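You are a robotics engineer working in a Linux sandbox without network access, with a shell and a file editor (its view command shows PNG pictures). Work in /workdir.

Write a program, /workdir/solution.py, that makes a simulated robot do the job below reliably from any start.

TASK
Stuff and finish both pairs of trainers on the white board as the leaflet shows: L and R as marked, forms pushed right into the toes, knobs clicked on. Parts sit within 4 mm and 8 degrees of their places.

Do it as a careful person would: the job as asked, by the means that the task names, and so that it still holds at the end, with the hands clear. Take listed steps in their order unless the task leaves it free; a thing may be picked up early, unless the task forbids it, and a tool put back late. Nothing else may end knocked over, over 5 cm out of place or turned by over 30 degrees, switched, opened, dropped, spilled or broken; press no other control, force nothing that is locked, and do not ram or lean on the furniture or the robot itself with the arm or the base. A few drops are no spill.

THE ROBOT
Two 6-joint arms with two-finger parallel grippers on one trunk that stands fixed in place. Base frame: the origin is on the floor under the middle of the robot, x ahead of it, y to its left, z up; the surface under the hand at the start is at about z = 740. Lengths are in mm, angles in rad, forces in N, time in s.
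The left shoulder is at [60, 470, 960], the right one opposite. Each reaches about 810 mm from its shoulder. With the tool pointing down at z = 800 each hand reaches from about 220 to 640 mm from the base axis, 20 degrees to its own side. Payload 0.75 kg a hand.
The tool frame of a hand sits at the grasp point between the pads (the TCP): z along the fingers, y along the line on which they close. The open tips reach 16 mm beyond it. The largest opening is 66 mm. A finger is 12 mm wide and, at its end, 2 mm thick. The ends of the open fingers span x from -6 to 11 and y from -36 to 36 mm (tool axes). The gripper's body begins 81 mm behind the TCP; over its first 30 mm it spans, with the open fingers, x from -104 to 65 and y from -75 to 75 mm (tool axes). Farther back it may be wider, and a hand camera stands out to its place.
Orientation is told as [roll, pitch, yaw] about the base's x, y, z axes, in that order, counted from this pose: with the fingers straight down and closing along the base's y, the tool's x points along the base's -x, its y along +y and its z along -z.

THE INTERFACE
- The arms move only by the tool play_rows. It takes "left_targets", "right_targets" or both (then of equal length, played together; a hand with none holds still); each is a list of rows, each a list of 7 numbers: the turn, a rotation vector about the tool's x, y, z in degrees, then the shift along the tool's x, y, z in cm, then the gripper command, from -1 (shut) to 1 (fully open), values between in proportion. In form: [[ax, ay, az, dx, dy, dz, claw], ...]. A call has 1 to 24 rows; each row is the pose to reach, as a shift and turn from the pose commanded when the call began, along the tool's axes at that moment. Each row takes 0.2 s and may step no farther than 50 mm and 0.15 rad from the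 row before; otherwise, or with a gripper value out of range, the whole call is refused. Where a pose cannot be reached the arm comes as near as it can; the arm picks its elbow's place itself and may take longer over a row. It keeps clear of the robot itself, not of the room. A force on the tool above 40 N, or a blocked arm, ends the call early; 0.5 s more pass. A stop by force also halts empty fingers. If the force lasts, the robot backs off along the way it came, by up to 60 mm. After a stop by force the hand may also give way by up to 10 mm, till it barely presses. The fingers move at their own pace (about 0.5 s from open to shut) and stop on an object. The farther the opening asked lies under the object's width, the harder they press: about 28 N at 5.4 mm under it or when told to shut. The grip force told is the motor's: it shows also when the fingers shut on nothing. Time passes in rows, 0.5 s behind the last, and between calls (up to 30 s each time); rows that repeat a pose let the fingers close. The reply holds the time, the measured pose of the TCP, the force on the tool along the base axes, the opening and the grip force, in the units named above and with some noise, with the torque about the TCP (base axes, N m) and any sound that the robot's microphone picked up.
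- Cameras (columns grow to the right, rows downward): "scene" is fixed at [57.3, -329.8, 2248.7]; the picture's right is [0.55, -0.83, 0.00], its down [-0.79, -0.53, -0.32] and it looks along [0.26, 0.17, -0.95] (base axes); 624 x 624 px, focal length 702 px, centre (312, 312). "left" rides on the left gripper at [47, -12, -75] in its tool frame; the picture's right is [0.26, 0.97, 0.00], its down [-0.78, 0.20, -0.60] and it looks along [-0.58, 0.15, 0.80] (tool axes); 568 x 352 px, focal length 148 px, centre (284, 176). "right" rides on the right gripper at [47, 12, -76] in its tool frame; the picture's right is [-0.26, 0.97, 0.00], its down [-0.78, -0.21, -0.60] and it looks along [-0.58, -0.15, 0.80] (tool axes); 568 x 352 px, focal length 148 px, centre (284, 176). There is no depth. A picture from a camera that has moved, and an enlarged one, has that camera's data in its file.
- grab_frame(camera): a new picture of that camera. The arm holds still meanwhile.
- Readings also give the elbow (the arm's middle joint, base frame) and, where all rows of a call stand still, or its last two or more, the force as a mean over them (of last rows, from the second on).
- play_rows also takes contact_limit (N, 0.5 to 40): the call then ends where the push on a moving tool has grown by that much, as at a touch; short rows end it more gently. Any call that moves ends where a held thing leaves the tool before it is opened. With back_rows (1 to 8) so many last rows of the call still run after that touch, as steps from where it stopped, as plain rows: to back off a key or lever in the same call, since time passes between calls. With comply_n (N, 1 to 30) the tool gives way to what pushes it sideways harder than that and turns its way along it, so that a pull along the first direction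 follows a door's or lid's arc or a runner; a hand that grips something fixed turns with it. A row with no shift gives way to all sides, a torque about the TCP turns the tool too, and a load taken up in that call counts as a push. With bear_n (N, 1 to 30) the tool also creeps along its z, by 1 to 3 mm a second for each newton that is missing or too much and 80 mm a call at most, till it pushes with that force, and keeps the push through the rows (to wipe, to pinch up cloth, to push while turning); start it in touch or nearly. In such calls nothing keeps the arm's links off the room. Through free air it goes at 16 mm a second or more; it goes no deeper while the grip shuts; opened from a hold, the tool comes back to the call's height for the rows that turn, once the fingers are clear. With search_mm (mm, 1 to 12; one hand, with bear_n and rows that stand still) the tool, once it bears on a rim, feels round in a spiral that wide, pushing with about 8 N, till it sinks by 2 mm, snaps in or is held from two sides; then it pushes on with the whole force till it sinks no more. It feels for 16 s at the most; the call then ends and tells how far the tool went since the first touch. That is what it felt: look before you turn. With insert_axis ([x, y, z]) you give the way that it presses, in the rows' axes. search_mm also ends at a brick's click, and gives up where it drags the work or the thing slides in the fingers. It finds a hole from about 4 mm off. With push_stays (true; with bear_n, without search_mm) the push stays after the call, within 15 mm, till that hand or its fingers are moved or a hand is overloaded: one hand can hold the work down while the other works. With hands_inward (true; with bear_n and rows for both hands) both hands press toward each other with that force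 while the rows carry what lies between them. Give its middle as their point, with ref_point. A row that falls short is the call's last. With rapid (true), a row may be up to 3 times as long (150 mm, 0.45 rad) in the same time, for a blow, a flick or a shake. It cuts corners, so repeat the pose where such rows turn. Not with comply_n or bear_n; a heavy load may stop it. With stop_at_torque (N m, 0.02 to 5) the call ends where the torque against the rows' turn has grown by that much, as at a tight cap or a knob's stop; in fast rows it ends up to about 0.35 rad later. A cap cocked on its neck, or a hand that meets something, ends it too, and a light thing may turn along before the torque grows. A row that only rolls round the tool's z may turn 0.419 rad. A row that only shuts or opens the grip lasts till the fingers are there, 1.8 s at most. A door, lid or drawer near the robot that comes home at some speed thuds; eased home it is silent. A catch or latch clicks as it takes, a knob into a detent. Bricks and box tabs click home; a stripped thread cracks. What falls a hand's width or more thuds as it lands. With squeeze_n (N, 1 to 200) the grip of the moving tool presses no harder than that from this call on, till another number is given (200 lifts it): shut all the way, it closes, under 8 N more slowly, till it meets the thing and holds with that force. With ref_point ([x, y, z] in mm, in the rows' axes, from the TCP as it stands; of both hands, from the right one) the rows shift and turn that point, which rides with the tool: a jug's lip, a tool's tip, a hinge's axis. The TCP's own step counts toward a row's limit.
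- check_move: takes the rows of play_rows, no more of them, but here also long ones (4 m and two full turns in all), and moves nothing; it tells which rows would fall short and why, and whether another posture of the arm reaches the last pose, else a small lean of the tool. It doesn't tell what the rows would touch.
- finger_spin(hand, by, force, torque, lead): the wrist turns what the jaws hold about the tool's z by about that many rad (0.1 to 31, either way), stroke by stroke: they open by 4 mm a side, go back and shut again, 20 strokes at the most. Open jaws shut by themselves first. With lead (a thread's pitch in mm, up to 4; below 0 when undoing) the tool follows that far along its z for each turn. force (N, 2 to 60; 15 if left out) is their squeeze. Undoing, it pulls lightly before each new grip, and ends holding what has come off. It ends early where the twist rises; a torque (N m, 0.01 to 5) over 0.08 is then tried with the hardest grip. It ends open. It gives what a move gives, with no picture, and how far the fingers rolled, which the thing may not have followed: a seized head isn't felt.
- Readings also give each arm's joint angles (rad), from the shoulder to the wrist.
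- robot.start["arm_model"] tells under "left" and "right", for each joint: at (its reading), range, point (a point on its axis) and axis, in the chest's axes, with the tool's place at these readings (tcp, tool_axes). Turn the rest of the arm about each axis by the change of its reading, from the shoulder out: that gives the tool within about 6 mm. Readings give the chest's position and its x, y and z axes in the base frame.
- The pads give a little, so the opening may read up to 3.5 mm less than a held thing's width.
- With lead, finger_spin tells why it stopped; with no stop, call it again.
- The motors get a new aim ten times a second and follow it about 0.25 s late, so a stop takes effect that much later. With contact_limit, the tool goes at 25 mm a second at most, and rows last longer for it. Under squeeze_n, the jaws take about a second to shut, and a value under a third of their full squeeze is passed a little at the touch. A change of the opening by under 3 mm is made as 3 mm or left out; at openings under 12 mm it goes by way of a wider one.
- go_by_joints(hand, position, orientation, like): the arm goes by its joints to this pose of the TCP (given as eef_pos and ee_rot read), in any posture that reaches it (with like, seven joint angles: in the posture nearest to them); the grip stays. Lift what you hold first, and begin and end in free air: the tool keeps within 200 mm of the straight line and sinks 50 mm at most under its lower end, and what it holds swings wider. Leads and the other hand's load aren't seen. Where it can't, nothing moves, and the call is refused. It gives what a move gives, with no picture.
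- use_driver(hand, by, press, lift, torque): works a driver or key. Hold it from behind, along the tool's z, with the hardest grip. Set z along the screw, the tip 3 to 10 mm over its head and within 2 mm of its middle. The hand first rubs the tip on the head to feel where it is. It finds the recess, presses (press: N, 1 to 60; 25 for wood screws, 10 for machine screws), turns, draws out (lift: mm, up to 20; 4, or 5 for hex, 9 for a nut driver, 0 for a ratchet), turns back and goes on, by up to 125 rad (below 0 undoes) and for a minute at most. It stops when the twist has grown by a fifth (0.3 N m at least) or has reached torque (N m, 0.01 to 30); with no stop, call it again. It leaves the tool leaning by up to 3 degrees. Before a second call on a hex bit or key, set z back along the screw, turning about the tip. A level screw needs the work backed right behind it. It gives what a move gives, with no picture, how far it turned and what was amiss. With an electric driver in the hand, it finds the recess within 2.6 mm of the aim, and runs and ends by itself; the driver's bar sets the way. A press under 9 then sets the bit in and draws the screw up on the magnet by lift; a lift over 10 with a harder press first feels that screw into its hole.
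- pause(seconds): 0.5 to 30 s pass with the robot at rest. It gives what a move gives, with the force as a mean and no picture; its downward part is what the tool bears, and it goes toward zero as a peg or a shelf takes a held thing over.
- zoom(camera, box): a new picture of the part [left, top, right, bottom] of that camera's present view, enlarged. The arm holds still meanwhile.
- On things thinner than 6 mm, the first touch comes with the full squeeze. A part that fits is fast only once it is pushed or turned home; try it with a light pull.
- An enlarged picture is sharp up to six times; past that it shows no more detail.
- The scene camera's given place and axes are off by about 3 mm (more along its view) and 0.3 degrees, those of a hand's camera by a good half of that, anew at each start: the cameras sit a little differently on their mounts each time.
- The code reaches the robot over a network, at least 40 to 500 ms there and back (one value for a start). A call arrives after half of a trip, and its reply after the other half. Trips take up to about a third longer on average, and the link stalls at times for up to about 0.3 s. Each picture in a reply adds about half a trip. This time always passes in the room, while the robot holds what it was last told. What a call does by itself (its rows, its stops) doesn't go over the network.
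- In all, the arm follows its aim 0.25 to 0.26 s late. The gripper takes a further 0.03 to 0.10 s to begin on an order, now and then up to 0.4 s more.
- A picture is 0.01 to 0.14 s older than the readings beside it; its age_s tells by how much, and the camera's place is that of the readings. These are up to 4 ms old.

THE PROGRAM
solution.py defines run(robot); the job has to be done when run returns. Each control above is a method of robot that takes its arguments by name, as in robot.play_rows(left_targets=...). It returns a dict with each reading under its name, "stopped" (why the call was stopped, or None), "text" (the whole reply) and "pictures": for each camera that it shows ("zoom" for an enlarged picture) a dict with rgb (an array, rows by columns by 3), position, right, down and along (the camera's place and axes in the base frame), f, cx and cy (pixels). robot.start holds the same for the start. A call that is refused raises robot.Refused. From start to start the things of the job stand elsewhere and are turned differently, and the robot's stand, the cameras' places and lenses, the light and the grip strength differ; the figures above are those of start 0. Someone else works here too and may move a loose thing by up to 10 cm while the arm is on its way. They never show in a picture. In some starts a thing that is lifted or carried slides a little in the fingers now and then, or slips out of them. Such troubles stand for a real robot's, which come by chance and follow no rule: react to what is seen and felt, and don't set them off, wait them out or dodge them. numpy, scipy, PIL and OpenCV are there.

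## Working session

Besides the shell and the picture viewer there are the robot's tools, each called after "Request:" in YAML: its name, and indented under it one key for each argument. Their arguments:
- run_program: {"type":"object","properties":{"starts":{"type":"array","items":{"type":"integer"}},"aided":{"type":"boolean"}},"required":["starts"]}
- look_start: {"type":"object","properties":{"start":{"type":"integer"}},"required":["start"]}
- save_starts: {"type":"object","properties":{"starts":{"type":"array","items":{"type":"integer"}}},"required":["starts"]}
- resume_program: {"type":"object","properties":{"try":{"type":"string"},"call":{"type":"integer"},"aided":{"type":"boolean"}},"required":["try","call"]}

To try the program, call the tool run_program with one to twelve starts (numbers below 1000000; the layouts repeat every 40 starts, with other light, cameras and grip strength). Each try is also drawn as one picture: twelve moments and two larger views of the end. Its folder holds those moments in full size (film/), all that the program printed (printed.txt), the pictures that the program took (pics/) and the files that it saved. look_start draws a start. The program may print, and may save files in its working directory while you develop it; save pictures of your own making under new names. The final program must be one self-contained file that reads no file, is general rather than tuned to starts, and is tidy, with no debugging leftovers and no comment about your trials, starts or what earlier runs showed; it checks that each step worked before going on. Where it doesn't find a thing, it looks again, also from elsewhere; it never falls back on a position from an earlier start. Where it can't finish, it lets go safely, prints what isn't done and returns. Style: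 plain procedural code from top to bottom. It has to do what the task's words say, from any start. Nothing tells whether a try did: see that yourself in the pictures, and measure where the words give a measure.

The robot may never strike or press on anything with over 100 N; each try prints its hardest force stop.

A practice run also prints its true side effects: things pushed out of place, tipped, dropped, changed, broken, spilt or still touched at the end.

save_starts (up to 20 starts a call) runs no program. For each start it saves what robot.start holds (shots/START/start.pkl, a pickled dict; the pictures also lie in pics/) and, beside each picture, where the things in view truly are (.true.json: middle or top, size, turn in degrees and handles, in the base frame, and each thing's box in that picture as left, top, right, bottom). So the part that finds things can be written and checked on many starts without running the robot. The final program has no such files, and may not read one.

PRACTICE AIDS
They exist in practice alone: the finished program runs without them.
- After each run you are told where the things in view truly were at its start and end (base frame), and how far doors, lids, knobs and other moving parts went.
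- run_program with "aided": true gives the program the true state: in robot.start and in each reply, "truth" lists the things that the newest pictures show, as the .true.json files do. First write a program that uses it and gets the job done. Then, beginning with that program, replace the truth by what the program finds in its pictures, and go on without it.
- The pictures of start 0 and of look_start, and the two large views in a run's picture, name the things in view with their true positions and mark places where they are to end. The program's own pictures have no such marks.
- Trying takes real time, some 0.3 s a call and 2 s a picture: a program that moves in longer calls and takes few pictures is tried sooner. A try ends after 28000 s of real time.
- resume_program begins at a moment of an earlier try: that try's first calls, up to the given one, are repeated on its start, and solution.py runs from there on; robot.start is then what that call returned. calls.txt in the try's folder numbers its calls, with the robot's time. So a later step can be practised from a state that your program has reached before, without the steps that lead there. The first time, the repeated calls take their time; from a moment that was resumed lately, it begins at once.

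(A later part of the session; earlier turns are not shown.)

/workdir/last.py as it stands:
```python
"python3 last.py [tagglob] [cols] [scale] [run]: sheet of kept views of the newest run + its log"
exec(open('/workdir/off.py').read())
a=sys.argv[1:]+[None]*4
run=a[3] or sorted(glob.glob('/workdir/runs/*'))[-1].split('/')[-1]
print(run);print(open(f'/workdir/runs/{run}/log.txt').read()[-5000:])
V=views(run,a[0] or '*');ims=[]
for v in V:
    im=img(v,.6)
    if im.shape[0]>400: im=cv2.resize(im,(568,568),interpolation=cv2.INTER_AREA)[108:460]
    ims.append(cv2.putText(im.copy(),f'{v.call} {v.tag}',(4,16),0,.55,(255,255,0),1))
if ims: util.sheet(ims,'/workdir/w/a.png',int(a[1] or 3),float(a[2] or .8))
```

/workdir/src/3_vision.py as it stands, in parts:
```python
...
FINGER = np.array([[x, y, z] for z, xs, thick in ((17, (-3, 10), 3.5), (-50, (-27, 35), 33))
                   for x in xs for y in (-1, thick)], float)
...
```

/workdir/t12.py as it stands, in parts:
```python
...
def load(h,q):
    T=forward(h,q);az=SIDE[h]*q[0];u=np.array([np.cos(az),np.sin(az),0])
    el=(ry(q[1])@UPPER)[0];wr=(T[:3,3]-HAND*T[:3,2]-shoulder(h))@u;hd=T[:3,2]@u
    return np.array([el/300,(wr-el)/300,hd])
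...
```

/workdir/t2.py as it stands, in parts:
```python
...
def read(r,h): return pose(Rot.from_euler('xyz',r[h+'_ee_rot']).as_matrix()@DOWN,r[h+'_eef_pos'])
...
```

Request:
resume_program:
  try: "009_start0"
  call: 64
  aided: true

```text
start 0: the program ran to its end; ended at 360 s after 174 calls; force stops 0; side effects: none; picture: runs/031_start0/film.png
truly, at the start (base frame, mm): small black trainer middle [519.0, -297.0, 787.0], turned -91.0 degrees; small shoe form middle [325.0, 401.0, 756.0], turned 115.0 degrees; small black trainer middle [537.0, 396.0, 787.0], turned -108.0 degrees; small shoe form middle [346.0, 266.0, 756.0], turned -178.0 degrees; small orange trainer middle [518.0, 232.0, 787.0], turned -83.0 degrees; small shoe form middle [343.0, -305.0, 756.0], turned -3.0 degrees; small orange trainer middle [615.0, -448.0, 787.0], turned 75.0 degrees; small shoe form middle [412.0, -503.0, 756.0], turned -51.0 degrees; black size ring middle [330.0, -93.0, 747.0], turned 17.0 degrees; orange size ring middle [291.0, -39.0, 747.0], turned -9.0 degrees; yellow lot card middle [306.0, -212.0, 782.0], turned -7.0 degrees; lacing knob middle [340.0, 165.0, 746.0], turned -17.0 degrees; lacing knob middle [315.0, 103.0, 746.0], turned -178.0 degrees; lacing knob middle [274.0, 27.0, 746.0], turned -160.0 degrees; lacing knob middle [344.0, -41.0, 746.0], turned 88.0 degrees; small orange left trainer tongue middle [520.0, 233.0, 805.0], turned to 0.0 degrees (shut -40.0, open 75.0)
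truly, at the end (base frame, mm): small black trainer middle [519.0, -297.0, 787.0], turned -91.0 degrees; small shoe form middle [325.0, 401.0, 756.0], turned 115.0 degrees; small black trainer middle [537.0, 396.0, 787.0], turned -108.0 degrees; small shoe form middle [346.0, 266.0, 756.0], turned -178.0 degrees; small orange trainer middle [491.0, 112.0, 795.0], turned -89.0 degrees; small shoe form middle [343.0, -305.0, 756.0], turned -3.0 degrees; small orange trainer middle [615.0, -448.0, 787.0], turned 75.0 degrees; small shoe form middle [412.0, -503.0, 756.0], turned -51.0 degrees; black size ring middle [330.0, -93.0, 747.0], turned 17.0 degrees; orange size ring middle [291.0, -39.0, 747.0], turned -9.0 degrees; yellow lot card middle [306.0, -212.0, 782.0], turned -7.0 degrees; lacing knob middle [340.0, 165.0, 746.0], turned -17.0 degrees; lacing knob middle [315.0, 103.0, 746.0], turned -178.0 degrees; lacing knob middle [274.0, 27.0, 746.0], turned -160.0 degrees; lacing knob middle [344.0, -41.0, 746.0], turned 88.0 degrees; small orange left trainer tongue middle [493.0, 113.0, 812.0], turned to -0.8 degrees (shut -40.0, open 75.0)
truly, parts that move: small orange left trainer tongue turns from -40 (shut) to 75 (open) degrees: 0 at the start, -1 to 0.6 on the way, -0.8 at the end
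```

```bash
cd /workdir && python3 last.py '*' 3 0.7
```

```text
031_start0
[71] 180 70 0 shoe 3.0 0.0 0 tip [-61.89  -0.07  70.22] d 14 s 9.8 b 27.6 post 27.84559140795392 tongue -0
[77] 180 55 0 shoe 2.0 0.0 0 tip [-57.4    0.2   55.37] d 14 s 24.6 b 32.1 post 27.491809717869444 tongue -1
[91] 180 40 0 shoe 2.0 -1.0 2 tip [-65.54  -0.56  41.1 ] d -2 s 38.9 b 25.0 post 26.57728478135442 tongue 0
[97] 180 25 0 shoe 2.0 -1.0 0 tip [-45.25  -0.25  24.88] d 14 s 55.1 b 45.2 post 27.277963970021972 tongue -0
[109] 180 43 15 shoe 3.0 1.0 1 tip [-51.08   0.15  43.86] d 2 s 44.6 b 26.8 post 26.274943807950137 tongue -0
[117] 180 25 15 shoe 3.0 1.0 0 tip [-30.31   0.49  26.47] d 10 s 66.8 b 42.4 post 26.14816358729712 tongue 0
[127] 180 43 28 shoe 3.0 1.0 1 tip [-34.33   0.23  44.12] d 6 s 57.1 b 31.0 post 25.88907176368042 tongue -0
[135] 180 28 24 shoe 2.0 0.0 0 tip [-21.11   1.39  29.3 ] d 10 s 74.1 b 41.9 post 26.889455611286223 tongue 0
[145] 180 45 36 shoe 3.0 0.0 2 tip [-25.87  -0.    46.98] d 6 s 64.1 b 32.1 post 25.72498083476563 tongue -0
[153] 0 70 0 shoe 3.0 -1.0 0 tip [-63.03  -0.29  69.3 ] d 14 s 10.7 b 27.5 post 26.27738542198705 tongue -1
[169] 0 55 0 shoe 4.0 2.0 0 tip [-75.23   1.38  55.14] d -6 s 24.9 b 12.3 post 25.000321726964273 tongue -0
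[185] 0 40 0 shoe 3.0 1.0 0 tip [-68.44   0.78  40.7 ] d -6 s 39.3 b 20.1 post 25.16778388654774 tongue -0
[201] 0 25 0 shoe 3.0 -1.0 1 tip [-63.68   0.51  26.06] d -6 s 53.9 b 26.8 post 25.461575382739795 tongue 0
[217] 0 43 15 shoe 2.0 0.0 0 tip [-61.41   0.07  43.38] d -6 s 42.6 b 17.7 post 26.80169230541486 tongue -1
[231] 0 25 15 shoe 4.0 2.0 0 tip [-41.95  -0.98  27.12] d -2 s 62.9 b 30.3 post 25.051962579258145 tongue 0
[237] 0 45 25 shoe 4.0 2.0 0 tip [-32.19   0.19  44.88] d 14 s 55.2 b 35.3 post 25.180026192117168 tongue -1
```

```bash
cd /workdir
python3 - <<'EOF'
exec(open('/workdir/off.py').read())
b=pickle.load(open('w/boards.pkl','rb'));print(type(b), list(b.items())[:1] if isinstance(b,dict) else b[:1])
EOF
```

```text
<class 'dict'> [(0, array([492.12, -27.71]))]
```

```bash
cd /workdir && ls && wc -l src/* exp/* *.py *.sh
```

```text
__pycache__
build.sh
dev.py
dev_tail.py
exp
exp.py
kin.py
last.py
lib0.py
models.py
off.py
pics
runs
shots
solution.py
src
start0
t1.py
t10.py
t11.py
t12.py
t2.py
t3.py
t4.py
t5.py
t6.py
t7.py
t8.py
t9.py
util.py
vis.py
w
x.sh
   129 src/1_math.py
   187 src/2_arm.py
   278 src/3_vision.py
    34 src/4_survey.py
    27 exp/common.py
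    37 exp/e1.py
    13 exp/e10.py
    25 exp/e11.py
    26 exp/e12.py
    21 exp/e13.py
    20 exp/e14.py
    21 exp/e15.py
    25 exp/e16.py
    13 exp/e17.py
    22 exp/e18.py
    17 exp/e2.py
    37 exp/e3.py
    34 exp/e4.py
    34 exp/e5.py
    38 exp/e6.py
    46 exp/e7.py
    34 exp/e8.py
    29 exp/e9.py
    19 dev.py
    49 dev_tail.py
    38 exp.py
    25 kin.py
    11 last.py
    66 lib0.py
    20 models.py
    27 off.py
   726 solution.py
    20 t1.py
    53 t10.py
    29 t11.py
    27 t12.py
    44 t2.py
    24 t3.py
    17 t4.py
    15 t5.py
    20 t6.py
    18 t7.py
    20 t8.py
    39 t9.py
    50 util.py
    91 vis.py
     5 build.sh
     3 x.sh
  2603 total
```

```bash
cd /workdir && cat src/1_math.py src/2_arm.py
```

```text
"""Stuff and finish two pairs of trainers on the white board, in the leaflet's order.

Lengths are in mm and angles in rad. Poses are 4x4 matrices in the base frame.
The frame of a thing has its origin on its underside, x toward its toe and z up.
"""
from types import SimpleNamespace

import cv2
import numpy as np
from scipy.optimize import least_squares
from scipy.spatial.transform import Rotation

TABLE = 740.0
SIDE = {"left": -1, "right": 1}
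DOWN = np.diag([-1.0, 1.0, -1.0])
DEG = np.pi / 180
S = SimpleNamespace()


class Trouble(Exception):
    """A step did not work out."""


# ---------------------------------------------------------------- poses

def rx(a):
    c, s = np.cos(a), np.sin(a)
    return np.array([[1, 0, 0], [0, c, -s], [0, s, c]])


def ry(a):
    c, s = np.cos(a), np.sin(a)
    return np.array([[c, 0, s], [0, 1, 0], [-s, 0, c]])


def rz(a):
    c, s = np.cos(a), np.sin(a)
    return np.array([[c, -s, 0], [s, c, 0], [0, 0, 1]])


def pose(R=np.eye(3), p=(0, 0, 0)):
    T = np.eye(4)
    T[:3, :3], T[:3, 3] = R, p
    return T


def shift(x=0.0, y=0.0, z=0.0):
    return pose(p=(x, y, z))


def flat(x, y, yaw=0.0, z=TABLE):
    return pose(rz(yaw), (x, y, z))


def inv(T):
    return pose(T[:3, :3].T, -T[:3, :3].T @ T[:3, 3])


def apply(T, points):
    return np.asarray(points, float) @ T[:3, :3].T + T[:3, 3]


def rotvec(T):
    return Rotation.from_matrix(T[:3, :3]).as_rotvec()


def nudge(d, centre=np.zeros(3)):
    """The motion that turns by d[:3] about centre and then shifts by d[3:]."""
    R = Rotation.from_rotvec(d[:3]).as_matrix()
    return pose(R, centre + d[3:] - R @ centre)


def between(A, B, t):
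    R = A[:3, :3] @ Rotation.from_rotvec(t * rotvec(inv(A) @ B)).as_matrix()
    return pose(R, A[:3, 3] + t * (B[:3, 3] - A[:3, 3]))


def norm(v):
    return np.linalg.norm(v, axis=-1)


def wrap(a):
    return (a + np.pi) % (2 * np.pi) - np.pi


def heading(T):
    return np.arctan2(T[1, 0], T[0, 0])


def tilt_of(T):
    return np.arccos(np.clip(T[2, 2], -1, 1))


def tool(p, toward=0.0, lean=0.0, roll=0.0):
    """The hand at p, its fingers leaning from straight down toward an azimuth."""
    return pose(rz(toward) @ ry(-lean) @ rz(roll) @ DOWN, p)


# ---------------------------------------------------------------- arm model

UPPER, FOREARM, HAND = np.array([60.0, 0, 300]), 300.0, 199.8
LOW = np.array([-3.0, -1.75, 0.1, -2.9, 0.12, -2.97])
HIGH = np.array([3.0, 1.19, 3.0, 2.9, 2.12, 2.97])


def shoulder(hand):
    return np.array([60.0, -470.0 * SIDE[hand], 960.0])


def forward(hand, q):
    s = SIDE[hand]
    A = rz(s * q[0]) @ ry(q[1])
    B = A @ ry(q[2])
    R = B @ rz(s * q[3]) @ ry(q[4]) @ rz(s * q[5])
    return pose(R, shoulder(hand) + A @ UPPER + FOREARM * B[:, 2] + HAND * R[:, 2])


def inverse(hand, T):
    """The elbow-up joint angles for a tool pose, or None if it is too far."""
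    s, upper, crook = SIDE[hand], norm(UPPER), np.arctan2(UPPER[0], UPPER[2])
    w = T[:3, 3] - HAND * T[:3, 2] - shoulder(hand)
    c = (w @ w - upper ** 2 - FOREARM ** 2) / (2 * upper * FOREARM)
    if abs(c) >= 1:
        return None
    azimuth, bend = np.arctan2(w[1], w[0]), np.arccos(c)
    rise = np.arctan2(np.hypot(w[0], w[1]), w[2]) - np.arctan2(FOREARM * np.sin(bend), upper + FOREARM * c)
    M = (rz(azimuth) @ ry(rise + bend)).T @ T[:3, :3]
    return np.array([s * azimuth, rise - crook, bend + crook, s * np.arctan2(M[1, 2], M[0, 2]),
                     np.arccos(np.clip(M[2, 2], -1, 1)), s * np.arctan2(M[2, 1], -M[2, 0])])


# ---------------------------------------------------------------- true hand poses
# Each arm's errors are 18 numbers: joint offsets, the base's pose and the camera's seat.

ERROR_SIZE = np.r_[np.array([1.0, 0.6, 0.6, 2.5, 2.5, 2.5]) * DEG,
                   np.full(3, 0.25 * DEG), np.full(3, 6.0), np.full(3, 0.15 * DEG), np.full(3, 2.0)]


def true_tool(hand, q, errors=None):
    e = S.arm[hand].errors if errors is None else errors
    return nudge(e[6:12], shoulder(hand)) @ forward(hand, q + e[:6])


def true_seat(hand, errors=None):
    e = S.arm[hand].errors if errors is None else errors
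    return nudge(e[12:], S.arm[hand].seat[:3, 3]) @ S.arm[hand].seat


def joints_for(hand, T, bend=0.45):
    """The joint readings at which the hand truly has pose T, or None if it cannot."""
    e = S.arm[hand].errors
    q = inverse(hand, inv(nudge(e[6:12], shoulder(hand))) @ T)
    if q is None:
        return None
    q = q - e[:6]
    return q if q[2] > bend and (q > LOW).all() and (q < HIGH).all() else None


def joints_read(hand, T, rough):
    """Joint angles that give the read pose T, near the coarsely rounded readings."""
    q = inverse(hand, T)
    return q if q is not None and abs(q - rough).max() < 0.01 else rough


def take_readings(reply):
    for hand, arm in S.arm.items():
        R = Rotation.from_euler("xyz", reply[hand + "_ee_rot"]).as_matrix() @ DOWN
        arm.read = pose(R, reply[hand + "_eef_pos"])
        arm.q = joints_read(hand, arm.read, np.delete(reply[hand + "_joint angles"], 2))
        arm.width = reply[hand + "_gripper_width"]
        arm.force = np.array(reply[hand + "_ft_force"])
    S.heard += reply["text"]


def where(hand):
    return true_tool(hand, S.arm[hand].q)


def fit_errors(hand):
    """Fit the arm's errors to every sighting of the board and of its own fingers."""
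    arm = S.arm[hand]

    def misfit(x):
        e = x * ERROR_SIZE
        seat = true_seat(hand, e)
        out = [x, (seat[:3, 3] - arm.seat_seen) / arm.seat_doubt]
        for q, seen, weight in arm.sightings:
            C = true_tool(hand, q, e) @ seat
            out.append(weight @ np.r_[rotvec(C @ inv(seen)), C[:3, 3] - seen[:3, 3]])
        return np.concatenate(out)

    arm.errors = least_squares(misfit, arm.errors / ERROR_SIZE, loss="soft_l1", f_scale=2, max_nfev=12).x * ERROR_SIZE


# ---------------------------------------------------------------- moving
# A joint stops short of its command by its friction and the arm's weight, so every row leads it by that much.

LEVER = np.array([650, 650, 450, 150, 200, 20])
SIX = np.arange(6)


def leads(hand, q):
    """How far each joint's command has to be ahead of it, for a falling and for a rising angle."""
    upper, fore = (ry(q[1]) @ UPPER)[0] / 300, np.sin(q[1] + q[2])
    out = (rz(-SIDE[hand] * q[0]) @ forward(hand, q)[:3, 2])[0]
    load = S.arm[hand].load * np.array([upper + fore + 0.7 * out, fore + 0.7 * out])
    return np.array([[-2.6, -9.6 - 28 * upper - 16.3 * fore - 4.8 * out - 2.5 * load[0],
                      -4.3 - 11.2 * fore - 3 * out - 2.5 * load[1], -2.9, -3.9, -1.9],
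                     [2.8, 0.5 - 7.5 * upper - 0.5 * load[0], -1.7 + 2.3 * fore + 3 * out - 0.5 * load[1],
                      2.2, 4.7, 3.3]]) / 1000


def play(hand, commands, **options):
    """Play commanded joint angles as rows. Returns why it was stopped, or None."""
    arm = S.arm[hand]
    poses, last = [], arm.command
    for q in commands:
        T = forward(hand, q)
        n = int(max(norm(T[:3, 3] - last[:3, 3]) / 49, norm(rotvec(inv(last) @ T)) / 0.147)) + 1
        poses += [between(last, T, (i + 1) / n) for i in range(n)]
        last = T
    for i in range(0, len(poses), 24):
        steps = [inv(arm.command) @ T for T in poses[i:i + 24]]
        rows = [np.r_[rotvec(D) / DEG, D[:3, 3] / 10, arm.claw].tolist() for D in steps]
        reply = S.robot.play_rows(**{hand + "_targets": rows}, **options)
        take_readings(reply)
        if reply["stopped"]:
            arm.aim, arm.command, arm.lost = arm.q, arm.read, True
            return reply["stopped"]
        arm.command = poses[i:i + 24][-1]
    arm.aim = commands[-1]
    return None


def follow(hand, path, **options):
    """Move through joint angles, leading each joint by its friction."""
    arm = S.arm[hand]
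    lead, turned, commands = np.clip(arm.aim - arm.q, *leads(hand, arm.q)), arm.q.copy(), []
    for q in path:
        going = abs(q - turned) * LEVER > 0.35
        lead = np.where(going, leads(hand, q)[(q > turned).astype(int), SIX], lead)
        turned = np.where(going, q, turned)
        commands.append(turned + lead)
    return play(hand, commands + commands[-1:], **options)


def straight(hand, poses, step=12.0):
    """Joint angles along straight lines through the poses, or None if it leaves the arm's reach."""
    path = []
    for A, B in zip(poses, poses[1:]):
        n = int(max(norm(B[:3, 3] - A[:3, 3]) / step, norm(rotvec(inv(A) @ B)) / min(0.11, step / 150))) + 1
        for i in range(n):
            q = joints_for(hand, between(A, B, (i + 1) / n), 0.33)
            if q is None or path and abs(q - path[-1]).max() > 0.6:
                return None
            path.append(q)
    return path


def glide(hand, *poses, step=12.0, **options):
    path = straight(hand, [where(hand), *poses], step)
    if path is None:
        raise Trouble("a pose is out of the %s arm's reach" % hand)
    return follow(hand, path, **options)


def settle(hand, T, within=1.3, tries=3):
    """Work off what is left between the hand and pose T, in free air."""
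    trim = np.zeros(3)
    for i in range(tries):
        miss = T[:3, 3] - where(hand)[:3, 3]
        if norm(miss) < within:
            break
        trim += 0.8 * np.clip(miss, -4, 4) * (i > 0)
        glide(hand, shift(*trim) @ T)


def set_claw(hand, width, **options):
    """Open or shut the fingers to a width, the arm keeping still."""
    arm = S.arm[hand]
    arm.claw = float(np.clip(width / 33 - 1, -1, 1))
    return play(hand, [arm.aim] * 3, **options)


def jump(hand, q):
    """Go by the joints in free air, which also makes the commanded pose known again."""
    arm = S.arm[hand]
    aim = q + leads(hand, q)[(q > arm.q).astype(int), SIX]
    T = forward(hand, aim)
    reply = S.robot.go_by_joints(hand=hand, position=T[:3, 3].tolist(), like=np.insert(aim, 2, 0).tolist(),
                                 orientation=Rotation.from_matrix(T[:3, :3] @ DOWN).as_euler("xyz").tolist())
    take_readings(reply)
    arm.aim, arm.command, arm.lost = aim, T, bool(reply["stopped"])


def swing(hand, q):
    """Turn all joints evenly to the angles q."""
    now = S.arm[hand].q
    fine = [now + (q - now) * t for t in np.linspace(0, 1, 121)]
    path, last = [], forward(hand, now)
    for a, b in zip(fine, fine[1:]):
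        T = forward(hand, b)
        if norm(T[:3, 3] - last[:3, 3]) > 44 or norm(rotvec(inv(last) @ T)) > 0.135:
            path.append(a)
            last = forward(hand, a)
    return follow(hand, path + [q])


def start_arms(robot):
    S.robot, S.heard = robot, ""
    S.arm = {hand: SimpleNamespace(errors=np.zeros(18), load=0.0, claw=1.0, lost=True, sightings=[],
                                   seat_seen=np.zeros(3), seat_doubt=1e6) for hand in SIDE}
    take_readings(robot.start)
    for hand, arm in S.arm.items():
        arm.seat = inv(arm.read) @ camera_pose(robot.start["pictures"][hand])
        arm.aim, arm.command = arm.q, arm.read
```

```bash
cd /workdir && cat src/3_vision.py src/4_survey.py
```

```text
# ---------------------------------------------------------------- pictures

LIGHT, RED, WARM, GREEN = range(4)


def camera_pose(picture):
    R = np.array([picture["right"], picture["down"], picture["along"]], float).T
    return pose(Rotation.from_matrix(R).as_matrix(), picture["position"])


def make_view(picture, place):
    """A picture with its camera's true pose and the colour channels in which edges are sought."""
    rgb = np.asarray(picture["rgb"]).astype(np.float32)
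    r, g, b = np.moveaxis(cv2.GaussianBlur(rgb, (0, 0), 0.8), 2, 0)
    return SimpleNamespace(rgb=rgb, place=place, f=picture["f"], centre=np.array([picture["cx"], picture["cy"]]) - 0.5,
                           size=np.array(rgb.shape[1::-1]), channels=np.stack([b, r - g, r - b, g]),
                           free=np.ones(rgb.shape[:2], bool))


def pixels(view, points):
    """Where points of the base frame show in a view, and how far ahead of it they are."""
    P = apply(inv(view.place), points)
    return view.f * P[..., :2] / np.maximum(P[..., 2:], 1e-3) + view.centre, P[..., 2]


def in_view(view, uv, depth):
    u, v = np.moveaxis(np.clip(uv, 0, view.size - 1).astype(int), -1, 0)
    return (depth > 15) & (uv > 2).all(-1) & (uv < view.size - 3).all(-1) & view.free[v, u]


def sample(channels, which, uv):
    height, width = channels.shape[1:]
    u, v = np.clip(uv[..., 0], 0, width - 1), np.clip(uv[..., 1], 0, height - 1) + height * which
    return cv2.remap(channels.reshape(-1, width), u.astype(np.float32), v.astype(np.float32), cv2.INTER_LINEAR)


def from_above(view, frame, half, grain):
    """The view laid flat on the plane of a frame: colours, where they are valid, and each cell's place."""
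    x, y = np.meshgrid(np.arange(half[0], -half[0] - 1e-6, -grain), np.arange(half[1], -half[1] - 1e-6, -grain),
                       indexing="ij")
    points = apply(frame, np.stack([x, y, 0 * x], -1))
    uv, depth = pixels(view, points)
    valid = in_view(view, uv, depth)
    uv = np.clip(uv, -1, view.size).astype(np.float32)
    return cv2.remap(view.rgb, uv[..., 0], uv[..., 1], cv2.INTER_LINEAR), valid, points


def zoom_box(whole, points):
    """The box of a camera's view that holds the points, or None if they are not in it."""
    uv, depth = pixels(whole, points)
    if (depth < 15).all():
        return None
    uv = np.clip(uv[depth >= 15], 0, whole.size)
    half = np.clip(np.max(np.ptp(uv, axis=0) / whole.size), 1 / 6, 1) * whole.size / 2
    middle = np.clip((uv.min(0) + uv.max(0)) / 2, half, whole.size - half)
    return [int(round(v)) for v in np.r_[middle - half, middle + half]]


FINGER = np.array([[x, y, z] for z, xs, thick in ((17, (-3, 10), 3.5), (-50, (-27, 35), 33))
                   for x in xs for y in (-1, thick)], float)


def hide(view, points):
    """Mark what lies behind the hull of the points as not seen."""
    hull = cv2.convexHull(np.clip(pixels(view, points)[0], -2e4, 2e4).astype(np.int32))
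    view.free &= cv2.fillConvexPoly(np.zeros(view.free.shape, np.uint8), hull, 1) == 0


def mask_fingers(view, width):
    for side in (1, -1):
        hide(view, apply(view.hand, (FINGER + [0, width / 2, 0]) * [1, side, 1]))


def look(camera, points=None):
    """A new view from a camera, enlarged on the given points."""
    whole = S.whole[camera]
    whole.place = S.scene_place if camera == "scene" else where(camera) @ true_seat(camera)
    box = None if points is None else zoom_box(whole, points)
    if box is None or box[2] - box[0] > 0.95 * whole.size[0]:
        picture = S.robot.grab_frame(camera=camera)["pictures"][camera]
    else:
        picture = S.robot.zoom(camera=camera, box=box)["pictures"]["zoom"]
    view = make_view(picture, whole.place)
    if camera != "scene":
        view.q, view.hand = S.arm[camera].q, where(camera)
        mask_fingers(view, S.arm[camera].width)
    return view


# ---------------------------------------------------------------- edge models
# An edge is a row: point, tangent, channel. The channel grows toward the tangent's right.

def chain(points, step=4.0, channel=LIGHT):
    rows = []
    points = np.asarray(points, float)
        length = norm(b - a)
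        n = max(1, round(length / step))
        rows += [np.r_[a + (b - a) * (i + 0.5) / n, (b - a) / length, channel] for i in range(n)]
    return np.array(rows)


def polygon(xy, z, step=4.0, sign=1, channel=LIGHT):
    """A level polygon whose channel is lower inside (sign 1) or higher inside (sign -1)."""
    P = np.c_[xy, np.full(len(xy), z)]
    if sign * np.cross(P, np.roll(P, -1, 0))[:, 2].sum() < 0:
        P = P[::-1]
    return chain(np.vstack([P, P[:1]]), step, channel)


def circle(centre, radius, n=24, sign=1, channel=LIGHT):
    a = sign * np.arange(n) * 2 * np.pi / n
    c, s, zero = np.cos(a), np.sin(a), np.zeros(n)
    return np.c_[centre + radius * np.c_[c, s, zero], -sign * s, sign * c, zero, zero + channel]


def rectangle(x, y, half_x, half_y):
    return np.array([[-1, -1], [1, -1], [1, 1], [-1, 1]]) * [half_x, half_y] + [x, y]


def moved(T, edges):
    return np.c_[apply(T, edges[:, :3]), edges[:, 3:6] @ T[:3, :3].T, edges[:, 6]]


def project_edges(view, edges):
    uv, depth = pixels(view, edges[:, :3])
    t = pixels(view, edges[:, :3] + 0.2 * edges[:, 3:6])[0] - uv
    t /= norm(t)[:, None] + 1e-9
    return uv, np.c_[t[:, 1], -t[:, 0]] * -1, in_view(view, uv, depth)


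def find_edges(view, edges, reach):
    """For each model edge, the nearest strong step in the picture along its normal."""
    uv, n, visible = project_edges(view, edges)
    s = np.arange(-reach - 1, reach + 1.01, 0.5)
    profile = sample(view.channels, edges[:, 6:], uv[:, None] + s[:, None] * n[:, None])
    g, s = profile[:, 2:] - profile[:, :-2], s[1:-1]
    i, j = np.clip(np.argmax(g * np.exp(-0.5 * (s / reach) ** 2), 1), 1, len(s) - 2), np.arange(len(edges))
    a, b, c = g[j, i - 1], g[j, i], g[j, i + 1]
    offset = s[i] + 0.5 * np.clip(0.5 * (a - c) / np.minimum(a - 2 * b + c, -1e-6), -1, 1)
    weight = np.clip(b / 10, 0, 1) * (b > 1.8) * (b >= a) * (b >= c) * visible
    return uv + offset[:, None] * n, n, weight, visible


def align(views, model, start, doubt, reaches=(10, 6, 4, 3, 2, 2), centre=None):
    """Refine the pose of a model on the edges in the views.

    model(view, pose) gives edges in the thing's frame; doubt is how far the start may be off
    (three turns about centre, three shifts). Gives the pose, the number of edges that were met,
    their share of those in view, and the information matrix.
    """
    centre = start[:3, 3] if centre is None else centre
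    d, prior = np.zeros(6), np.diag(np.asarray(doubt, float) ** -2)
    for reach in reaches:
        T = nudge(d, centre) @ start
        shapes = [model(view, T) for view in views]
        hits = [find_edges(view, moved(T, edges), reach) for view, edges in zip(views, shapes)]
        scale = 0.25 * reach
        for _ in range(3):
            T = nudge(d, centre) @ start
            info, pull, met, shown = np.zeros((6, 6)), np.zeros(6), 0, 0
            for view, edges, (uv, n, weight, visible) in zip(views, shapes, hits):
                P = apply(T, edges[:, :3])
                now, depth = pixels(view, P)
                miss = np.sum((uv - now) * n, 1) * visible
                G = np.c_[view.f * n, -np.sum(n * (now - view.centre), 1)] / np.maximum(depth, 15)[:, None]
                G = G @ view.place[:3, :3].T * visible[:, None]
                J = np.c_[np.cross(P - centre - d[3:], G), G]
                k = weight / (1 + (miss / scale) ** 2) / max(1, scale) ** 2
                info, pull = info + J.T @ (J * k[:, None]), pull + J.T @ (k * miss)
                met, shown = met + np.sum((weight > 0) & (abs(miss) < 0.6 * reach)), shown + visible.sum()
            d = d + np.linalg.solve(info + prior, pull - prior @ d)
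    return SimpleNamespace(pose=nudge(d, centre) @ start, met=met, share=met / max(shown, 1), info=info)


def best_of(view, edges, poses, blur=2.0):
    """The poses ranked by how well the edges lie on steps in the picture."""
    poses = np.asarray(poses)
    channels = np.stack([cv2.GaussianBlur(c, (0, 0), blur) for c in view.channels])
    points = edges[:, :3] @ poses[:, :3, :3].transpose(0, 2, 1) + poses[:, None, :3, 3]
    uv, depth = pixels(view, points)
    t = pixels(view, points + 0.2 * edges[:, 3:6] @ poses[:, :3, :3].transpose(0, 2, 1))[0] - uv
    n = np.stack([-t[..., 1], t[..., 0]], -1) * blur / (norm(t)[..., None] + 1e-9)
    step = sample(channels, edges[:, 6], uv + n) - sample(channels, edges[:, 6], uv - n)
    return poses[np.argsort(-(np.clip(step, -10, 25) * in_view(view, uv, depth)).sum(1))]


def grid(*axes):
    return np.stack(np.meshgrid(*axes, indexing="ij"), -1).reshape(-1, len(axes))


# ---------------------------------------------------------------- the board

FLOOR, TOP = 9.0, 17.0
BAY_Y = (150.0, 50.0, -50.0, -150.0)
GLYPH = {"L": [np.array([[17.3, 12], [-17.3, 12], [-17.3, -13.7], [-11.9, -13.7], [-11.9, 5], [17.3, 5]])],
         "R": [np.array([[16.6, 14.2], [-16.7, 14.2], [-16.7, 7.4], [-3.9, 7.4], [-3.9, -1], [-16.7, -8.9],
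                         [-16.7, -16.3], [-3, -7.5], [-0.7, -11.5], [3.8, -14.5], [8.9, -14.7], [13.3, -12.5],
                         [15.6, -9], [16.6, -4.6]]),
               np.array([[11.3, 7.5], [11.3, -2.8], [10.9, -5.4], [8.7, -7.7], [4.2, -7.7], [2.4, -6.3],
                         [1.3, -4.3], [1.3, 7.5]])]}


def letter(name, x, y, z, scale, step=4.0):
    return np.vstack([polygon(xy * scale + [x, y], z, step, 1 - 2 * i) for i, xy in enumerate(GLYPH[name])])


def board_edges():
    parts = []
    for name, y in zip("LRLR", BAY_Y):
        parts += [polygon(rectangle(-34, y, 25, 15), FLOOR, 5), letter(name, 41, y, FLOOR + 0.2, 1),
                  letter(name, -116.1, y, TOP + 0.1, 0.5, 3)]
    for s in (1, -1):
        parts += [chain([[128.1 * s, 190 * s, TOP], [128.1 * s, -190 * s, TOP]], 8),
                  chain([[-116 * s, 202.1 * s, TOP], [116 * s, 202.1 * s, TOP]], 8)]
    return np.vstack(parts)


BOARD = board_edges()


def spot_board(view):
    """The board's rough pose, by matching a drawing of it to the view laid flat."""
    grain = 2.5
    drawing = np.ones((int(250 / grain), int(396 / grain), 3), np.float32)
    for i, (name, y) in enumerate(zip("LRLR", BAY_Y)):
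        shapes = [(rectangle(-34, y, 25, 15), (0.85, 0.35, 0.15) if i > 1 else (0.2, 0.2, 0.2)),
                  (GLYPH[name][0] + [41, y], (0.2, 0.2, 0.2))]
        for xy, colour in shapes:
            cells = (np.array(drawing.shape[1::-1]) - 1) / 2 - xy[:, ::-1] / grain
            cv2.fillPoly(drawing, [np.round(cells).astype(np.int32)], colour)
    found = []
    for yaw in np.arange(-12, 13, 3) * DEG:
        rgb, _, points = from_above(view, flat(520, 0, yaw, TABLE + FLOOR), (350, 500), grain)
        score = cv2.matchTemplate(rgb, drawing, cv2.TM_CCOEFF_NORMED)
        i, j = np.unravel_index(score.argmax(), score.shape)
        found.append((score.max(), *points[i + len(drawing) // 2, j + drawing.shape[1] // 2, :2], yaw))
    return flat(*max(found)[1:])


def box_corners(T, low, high):
    return apply(T, grid(*zip(low, high)))


def find_board():
    """Fix the board's pose and correct the scene camera's place on it."""
    rough = spot_board(look("scene"))
    view = look("scene", box_corners(rough, (-150, -220, 0), (150, 220, 20)))
    fit = align([view], lambda *_: BOARD, rough, [0.004, 0.004, 0.05, 8, 8, 4], (14, 10, 6, 4, 3, 2, 2))
    if fit.met < 250 or fit.share < 0.55:
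        return False
    S.board = flat(*fit.pose[:2, 3], heading(fit.pose))
    S.scene_place = S.board @ inv(fit.pose) @ S.scene_place
    return True


def sight_board(hand, view, span):
    """Locate the hand's camera on the board, seeking over span rad, and refit the arm's errors."""
    eye, start = view.place[:3, 3], S.board
    if span:
        steps = np.arange(-span, span + 1e-6, 0.014)
        turns = grid(steps, steps, steps[::2]) @ view.place[:3, :3].T
        start = best_of(view, BOARD[::3], [nudge(np.r_[w, 0, 0, 0], eye) @ start for w in turns], 3.0)[0]
    fit = align([view], lambda *_: BOARD, start, [0.05] * 3 + [15] * 3, (14, 10, 6, 4, 3, 2, 2), eye)
    if fit.met < 110 or fit.share < 0.6:
        return False
    spread = np.linalg.inv(fit.info) * 0.3 + np.diag([0.0012] * 3 + [0.3] * 3) ** 2
    S.arm[hand].sightings.append((view.q, S.board @ inv(fit.pose) @ view.place, np.linalg.inv(np.linalg.cholesky(spread))))
    fit_errors(hand)
    return True


def start_cameras():
    pictures = S.robot.start["pictures"]
    S.whole = {name: make_view(pictures[name], camera_pose(pictures[name])) for name in ("scene", *SIDE)}
    S.scene_place = S.whole["scene"].place


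# ---------------------------------------------------------------- getting ready

def bearing(hand, p):
    return np.arctan2(*(np.asarray(p) - shoulder(hand))[1::-1])


def park_angles(hand):
    return inverse(hand, tool([130, -720 * SIDE[hand], 1020], -1.3 * SIDE[hand]))


def within_reach(hand, T, bend=0.6):
    """Joint angles for pose T, drawn toward the shoulder as far as need be."""
    way = bearing(hand, T[:3, 3])
    for back in range(0, 300, 10):
        q = joints_for(hand, shift(-back * np.cos(way), -back * np.sin(way)) @ T, bend)
        if q is not None:
            return q
    return None


def calibrate(hand):
    """Learn the arm's errors by looking at the empty board from several postures."""
    arm = S.arm[hand]
    middle = apply(S.board, [-30, -40 * SIDE[hand], TOP])
    for aside, lean, roll in ((0, 35, 0), (55, 35, -10), (0, 12, 70), (-55, 35, 10), (0, 52, -60), (20, 45, 70), (0, 15, -30)):
        T = tool(middle, bearing(hand, middle) + aside * DEG, lean * DEG, roll * DEG)
        q = within_reach(hand, T @ shift(z=-165 / np.cos(lean * DEG) ** 0.7))
        if q is not None:
            swing(hand, q)
            view = look(hand, box_corners(S.board, (-130, -205, 0), (130, 205, 20)))
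            sight_board(hand, view, (0.14, 0.07, 0.04, 0.03, 0)[min(len(arm.sightings), 4)])
    return len(arm.sightings) >= 4
```

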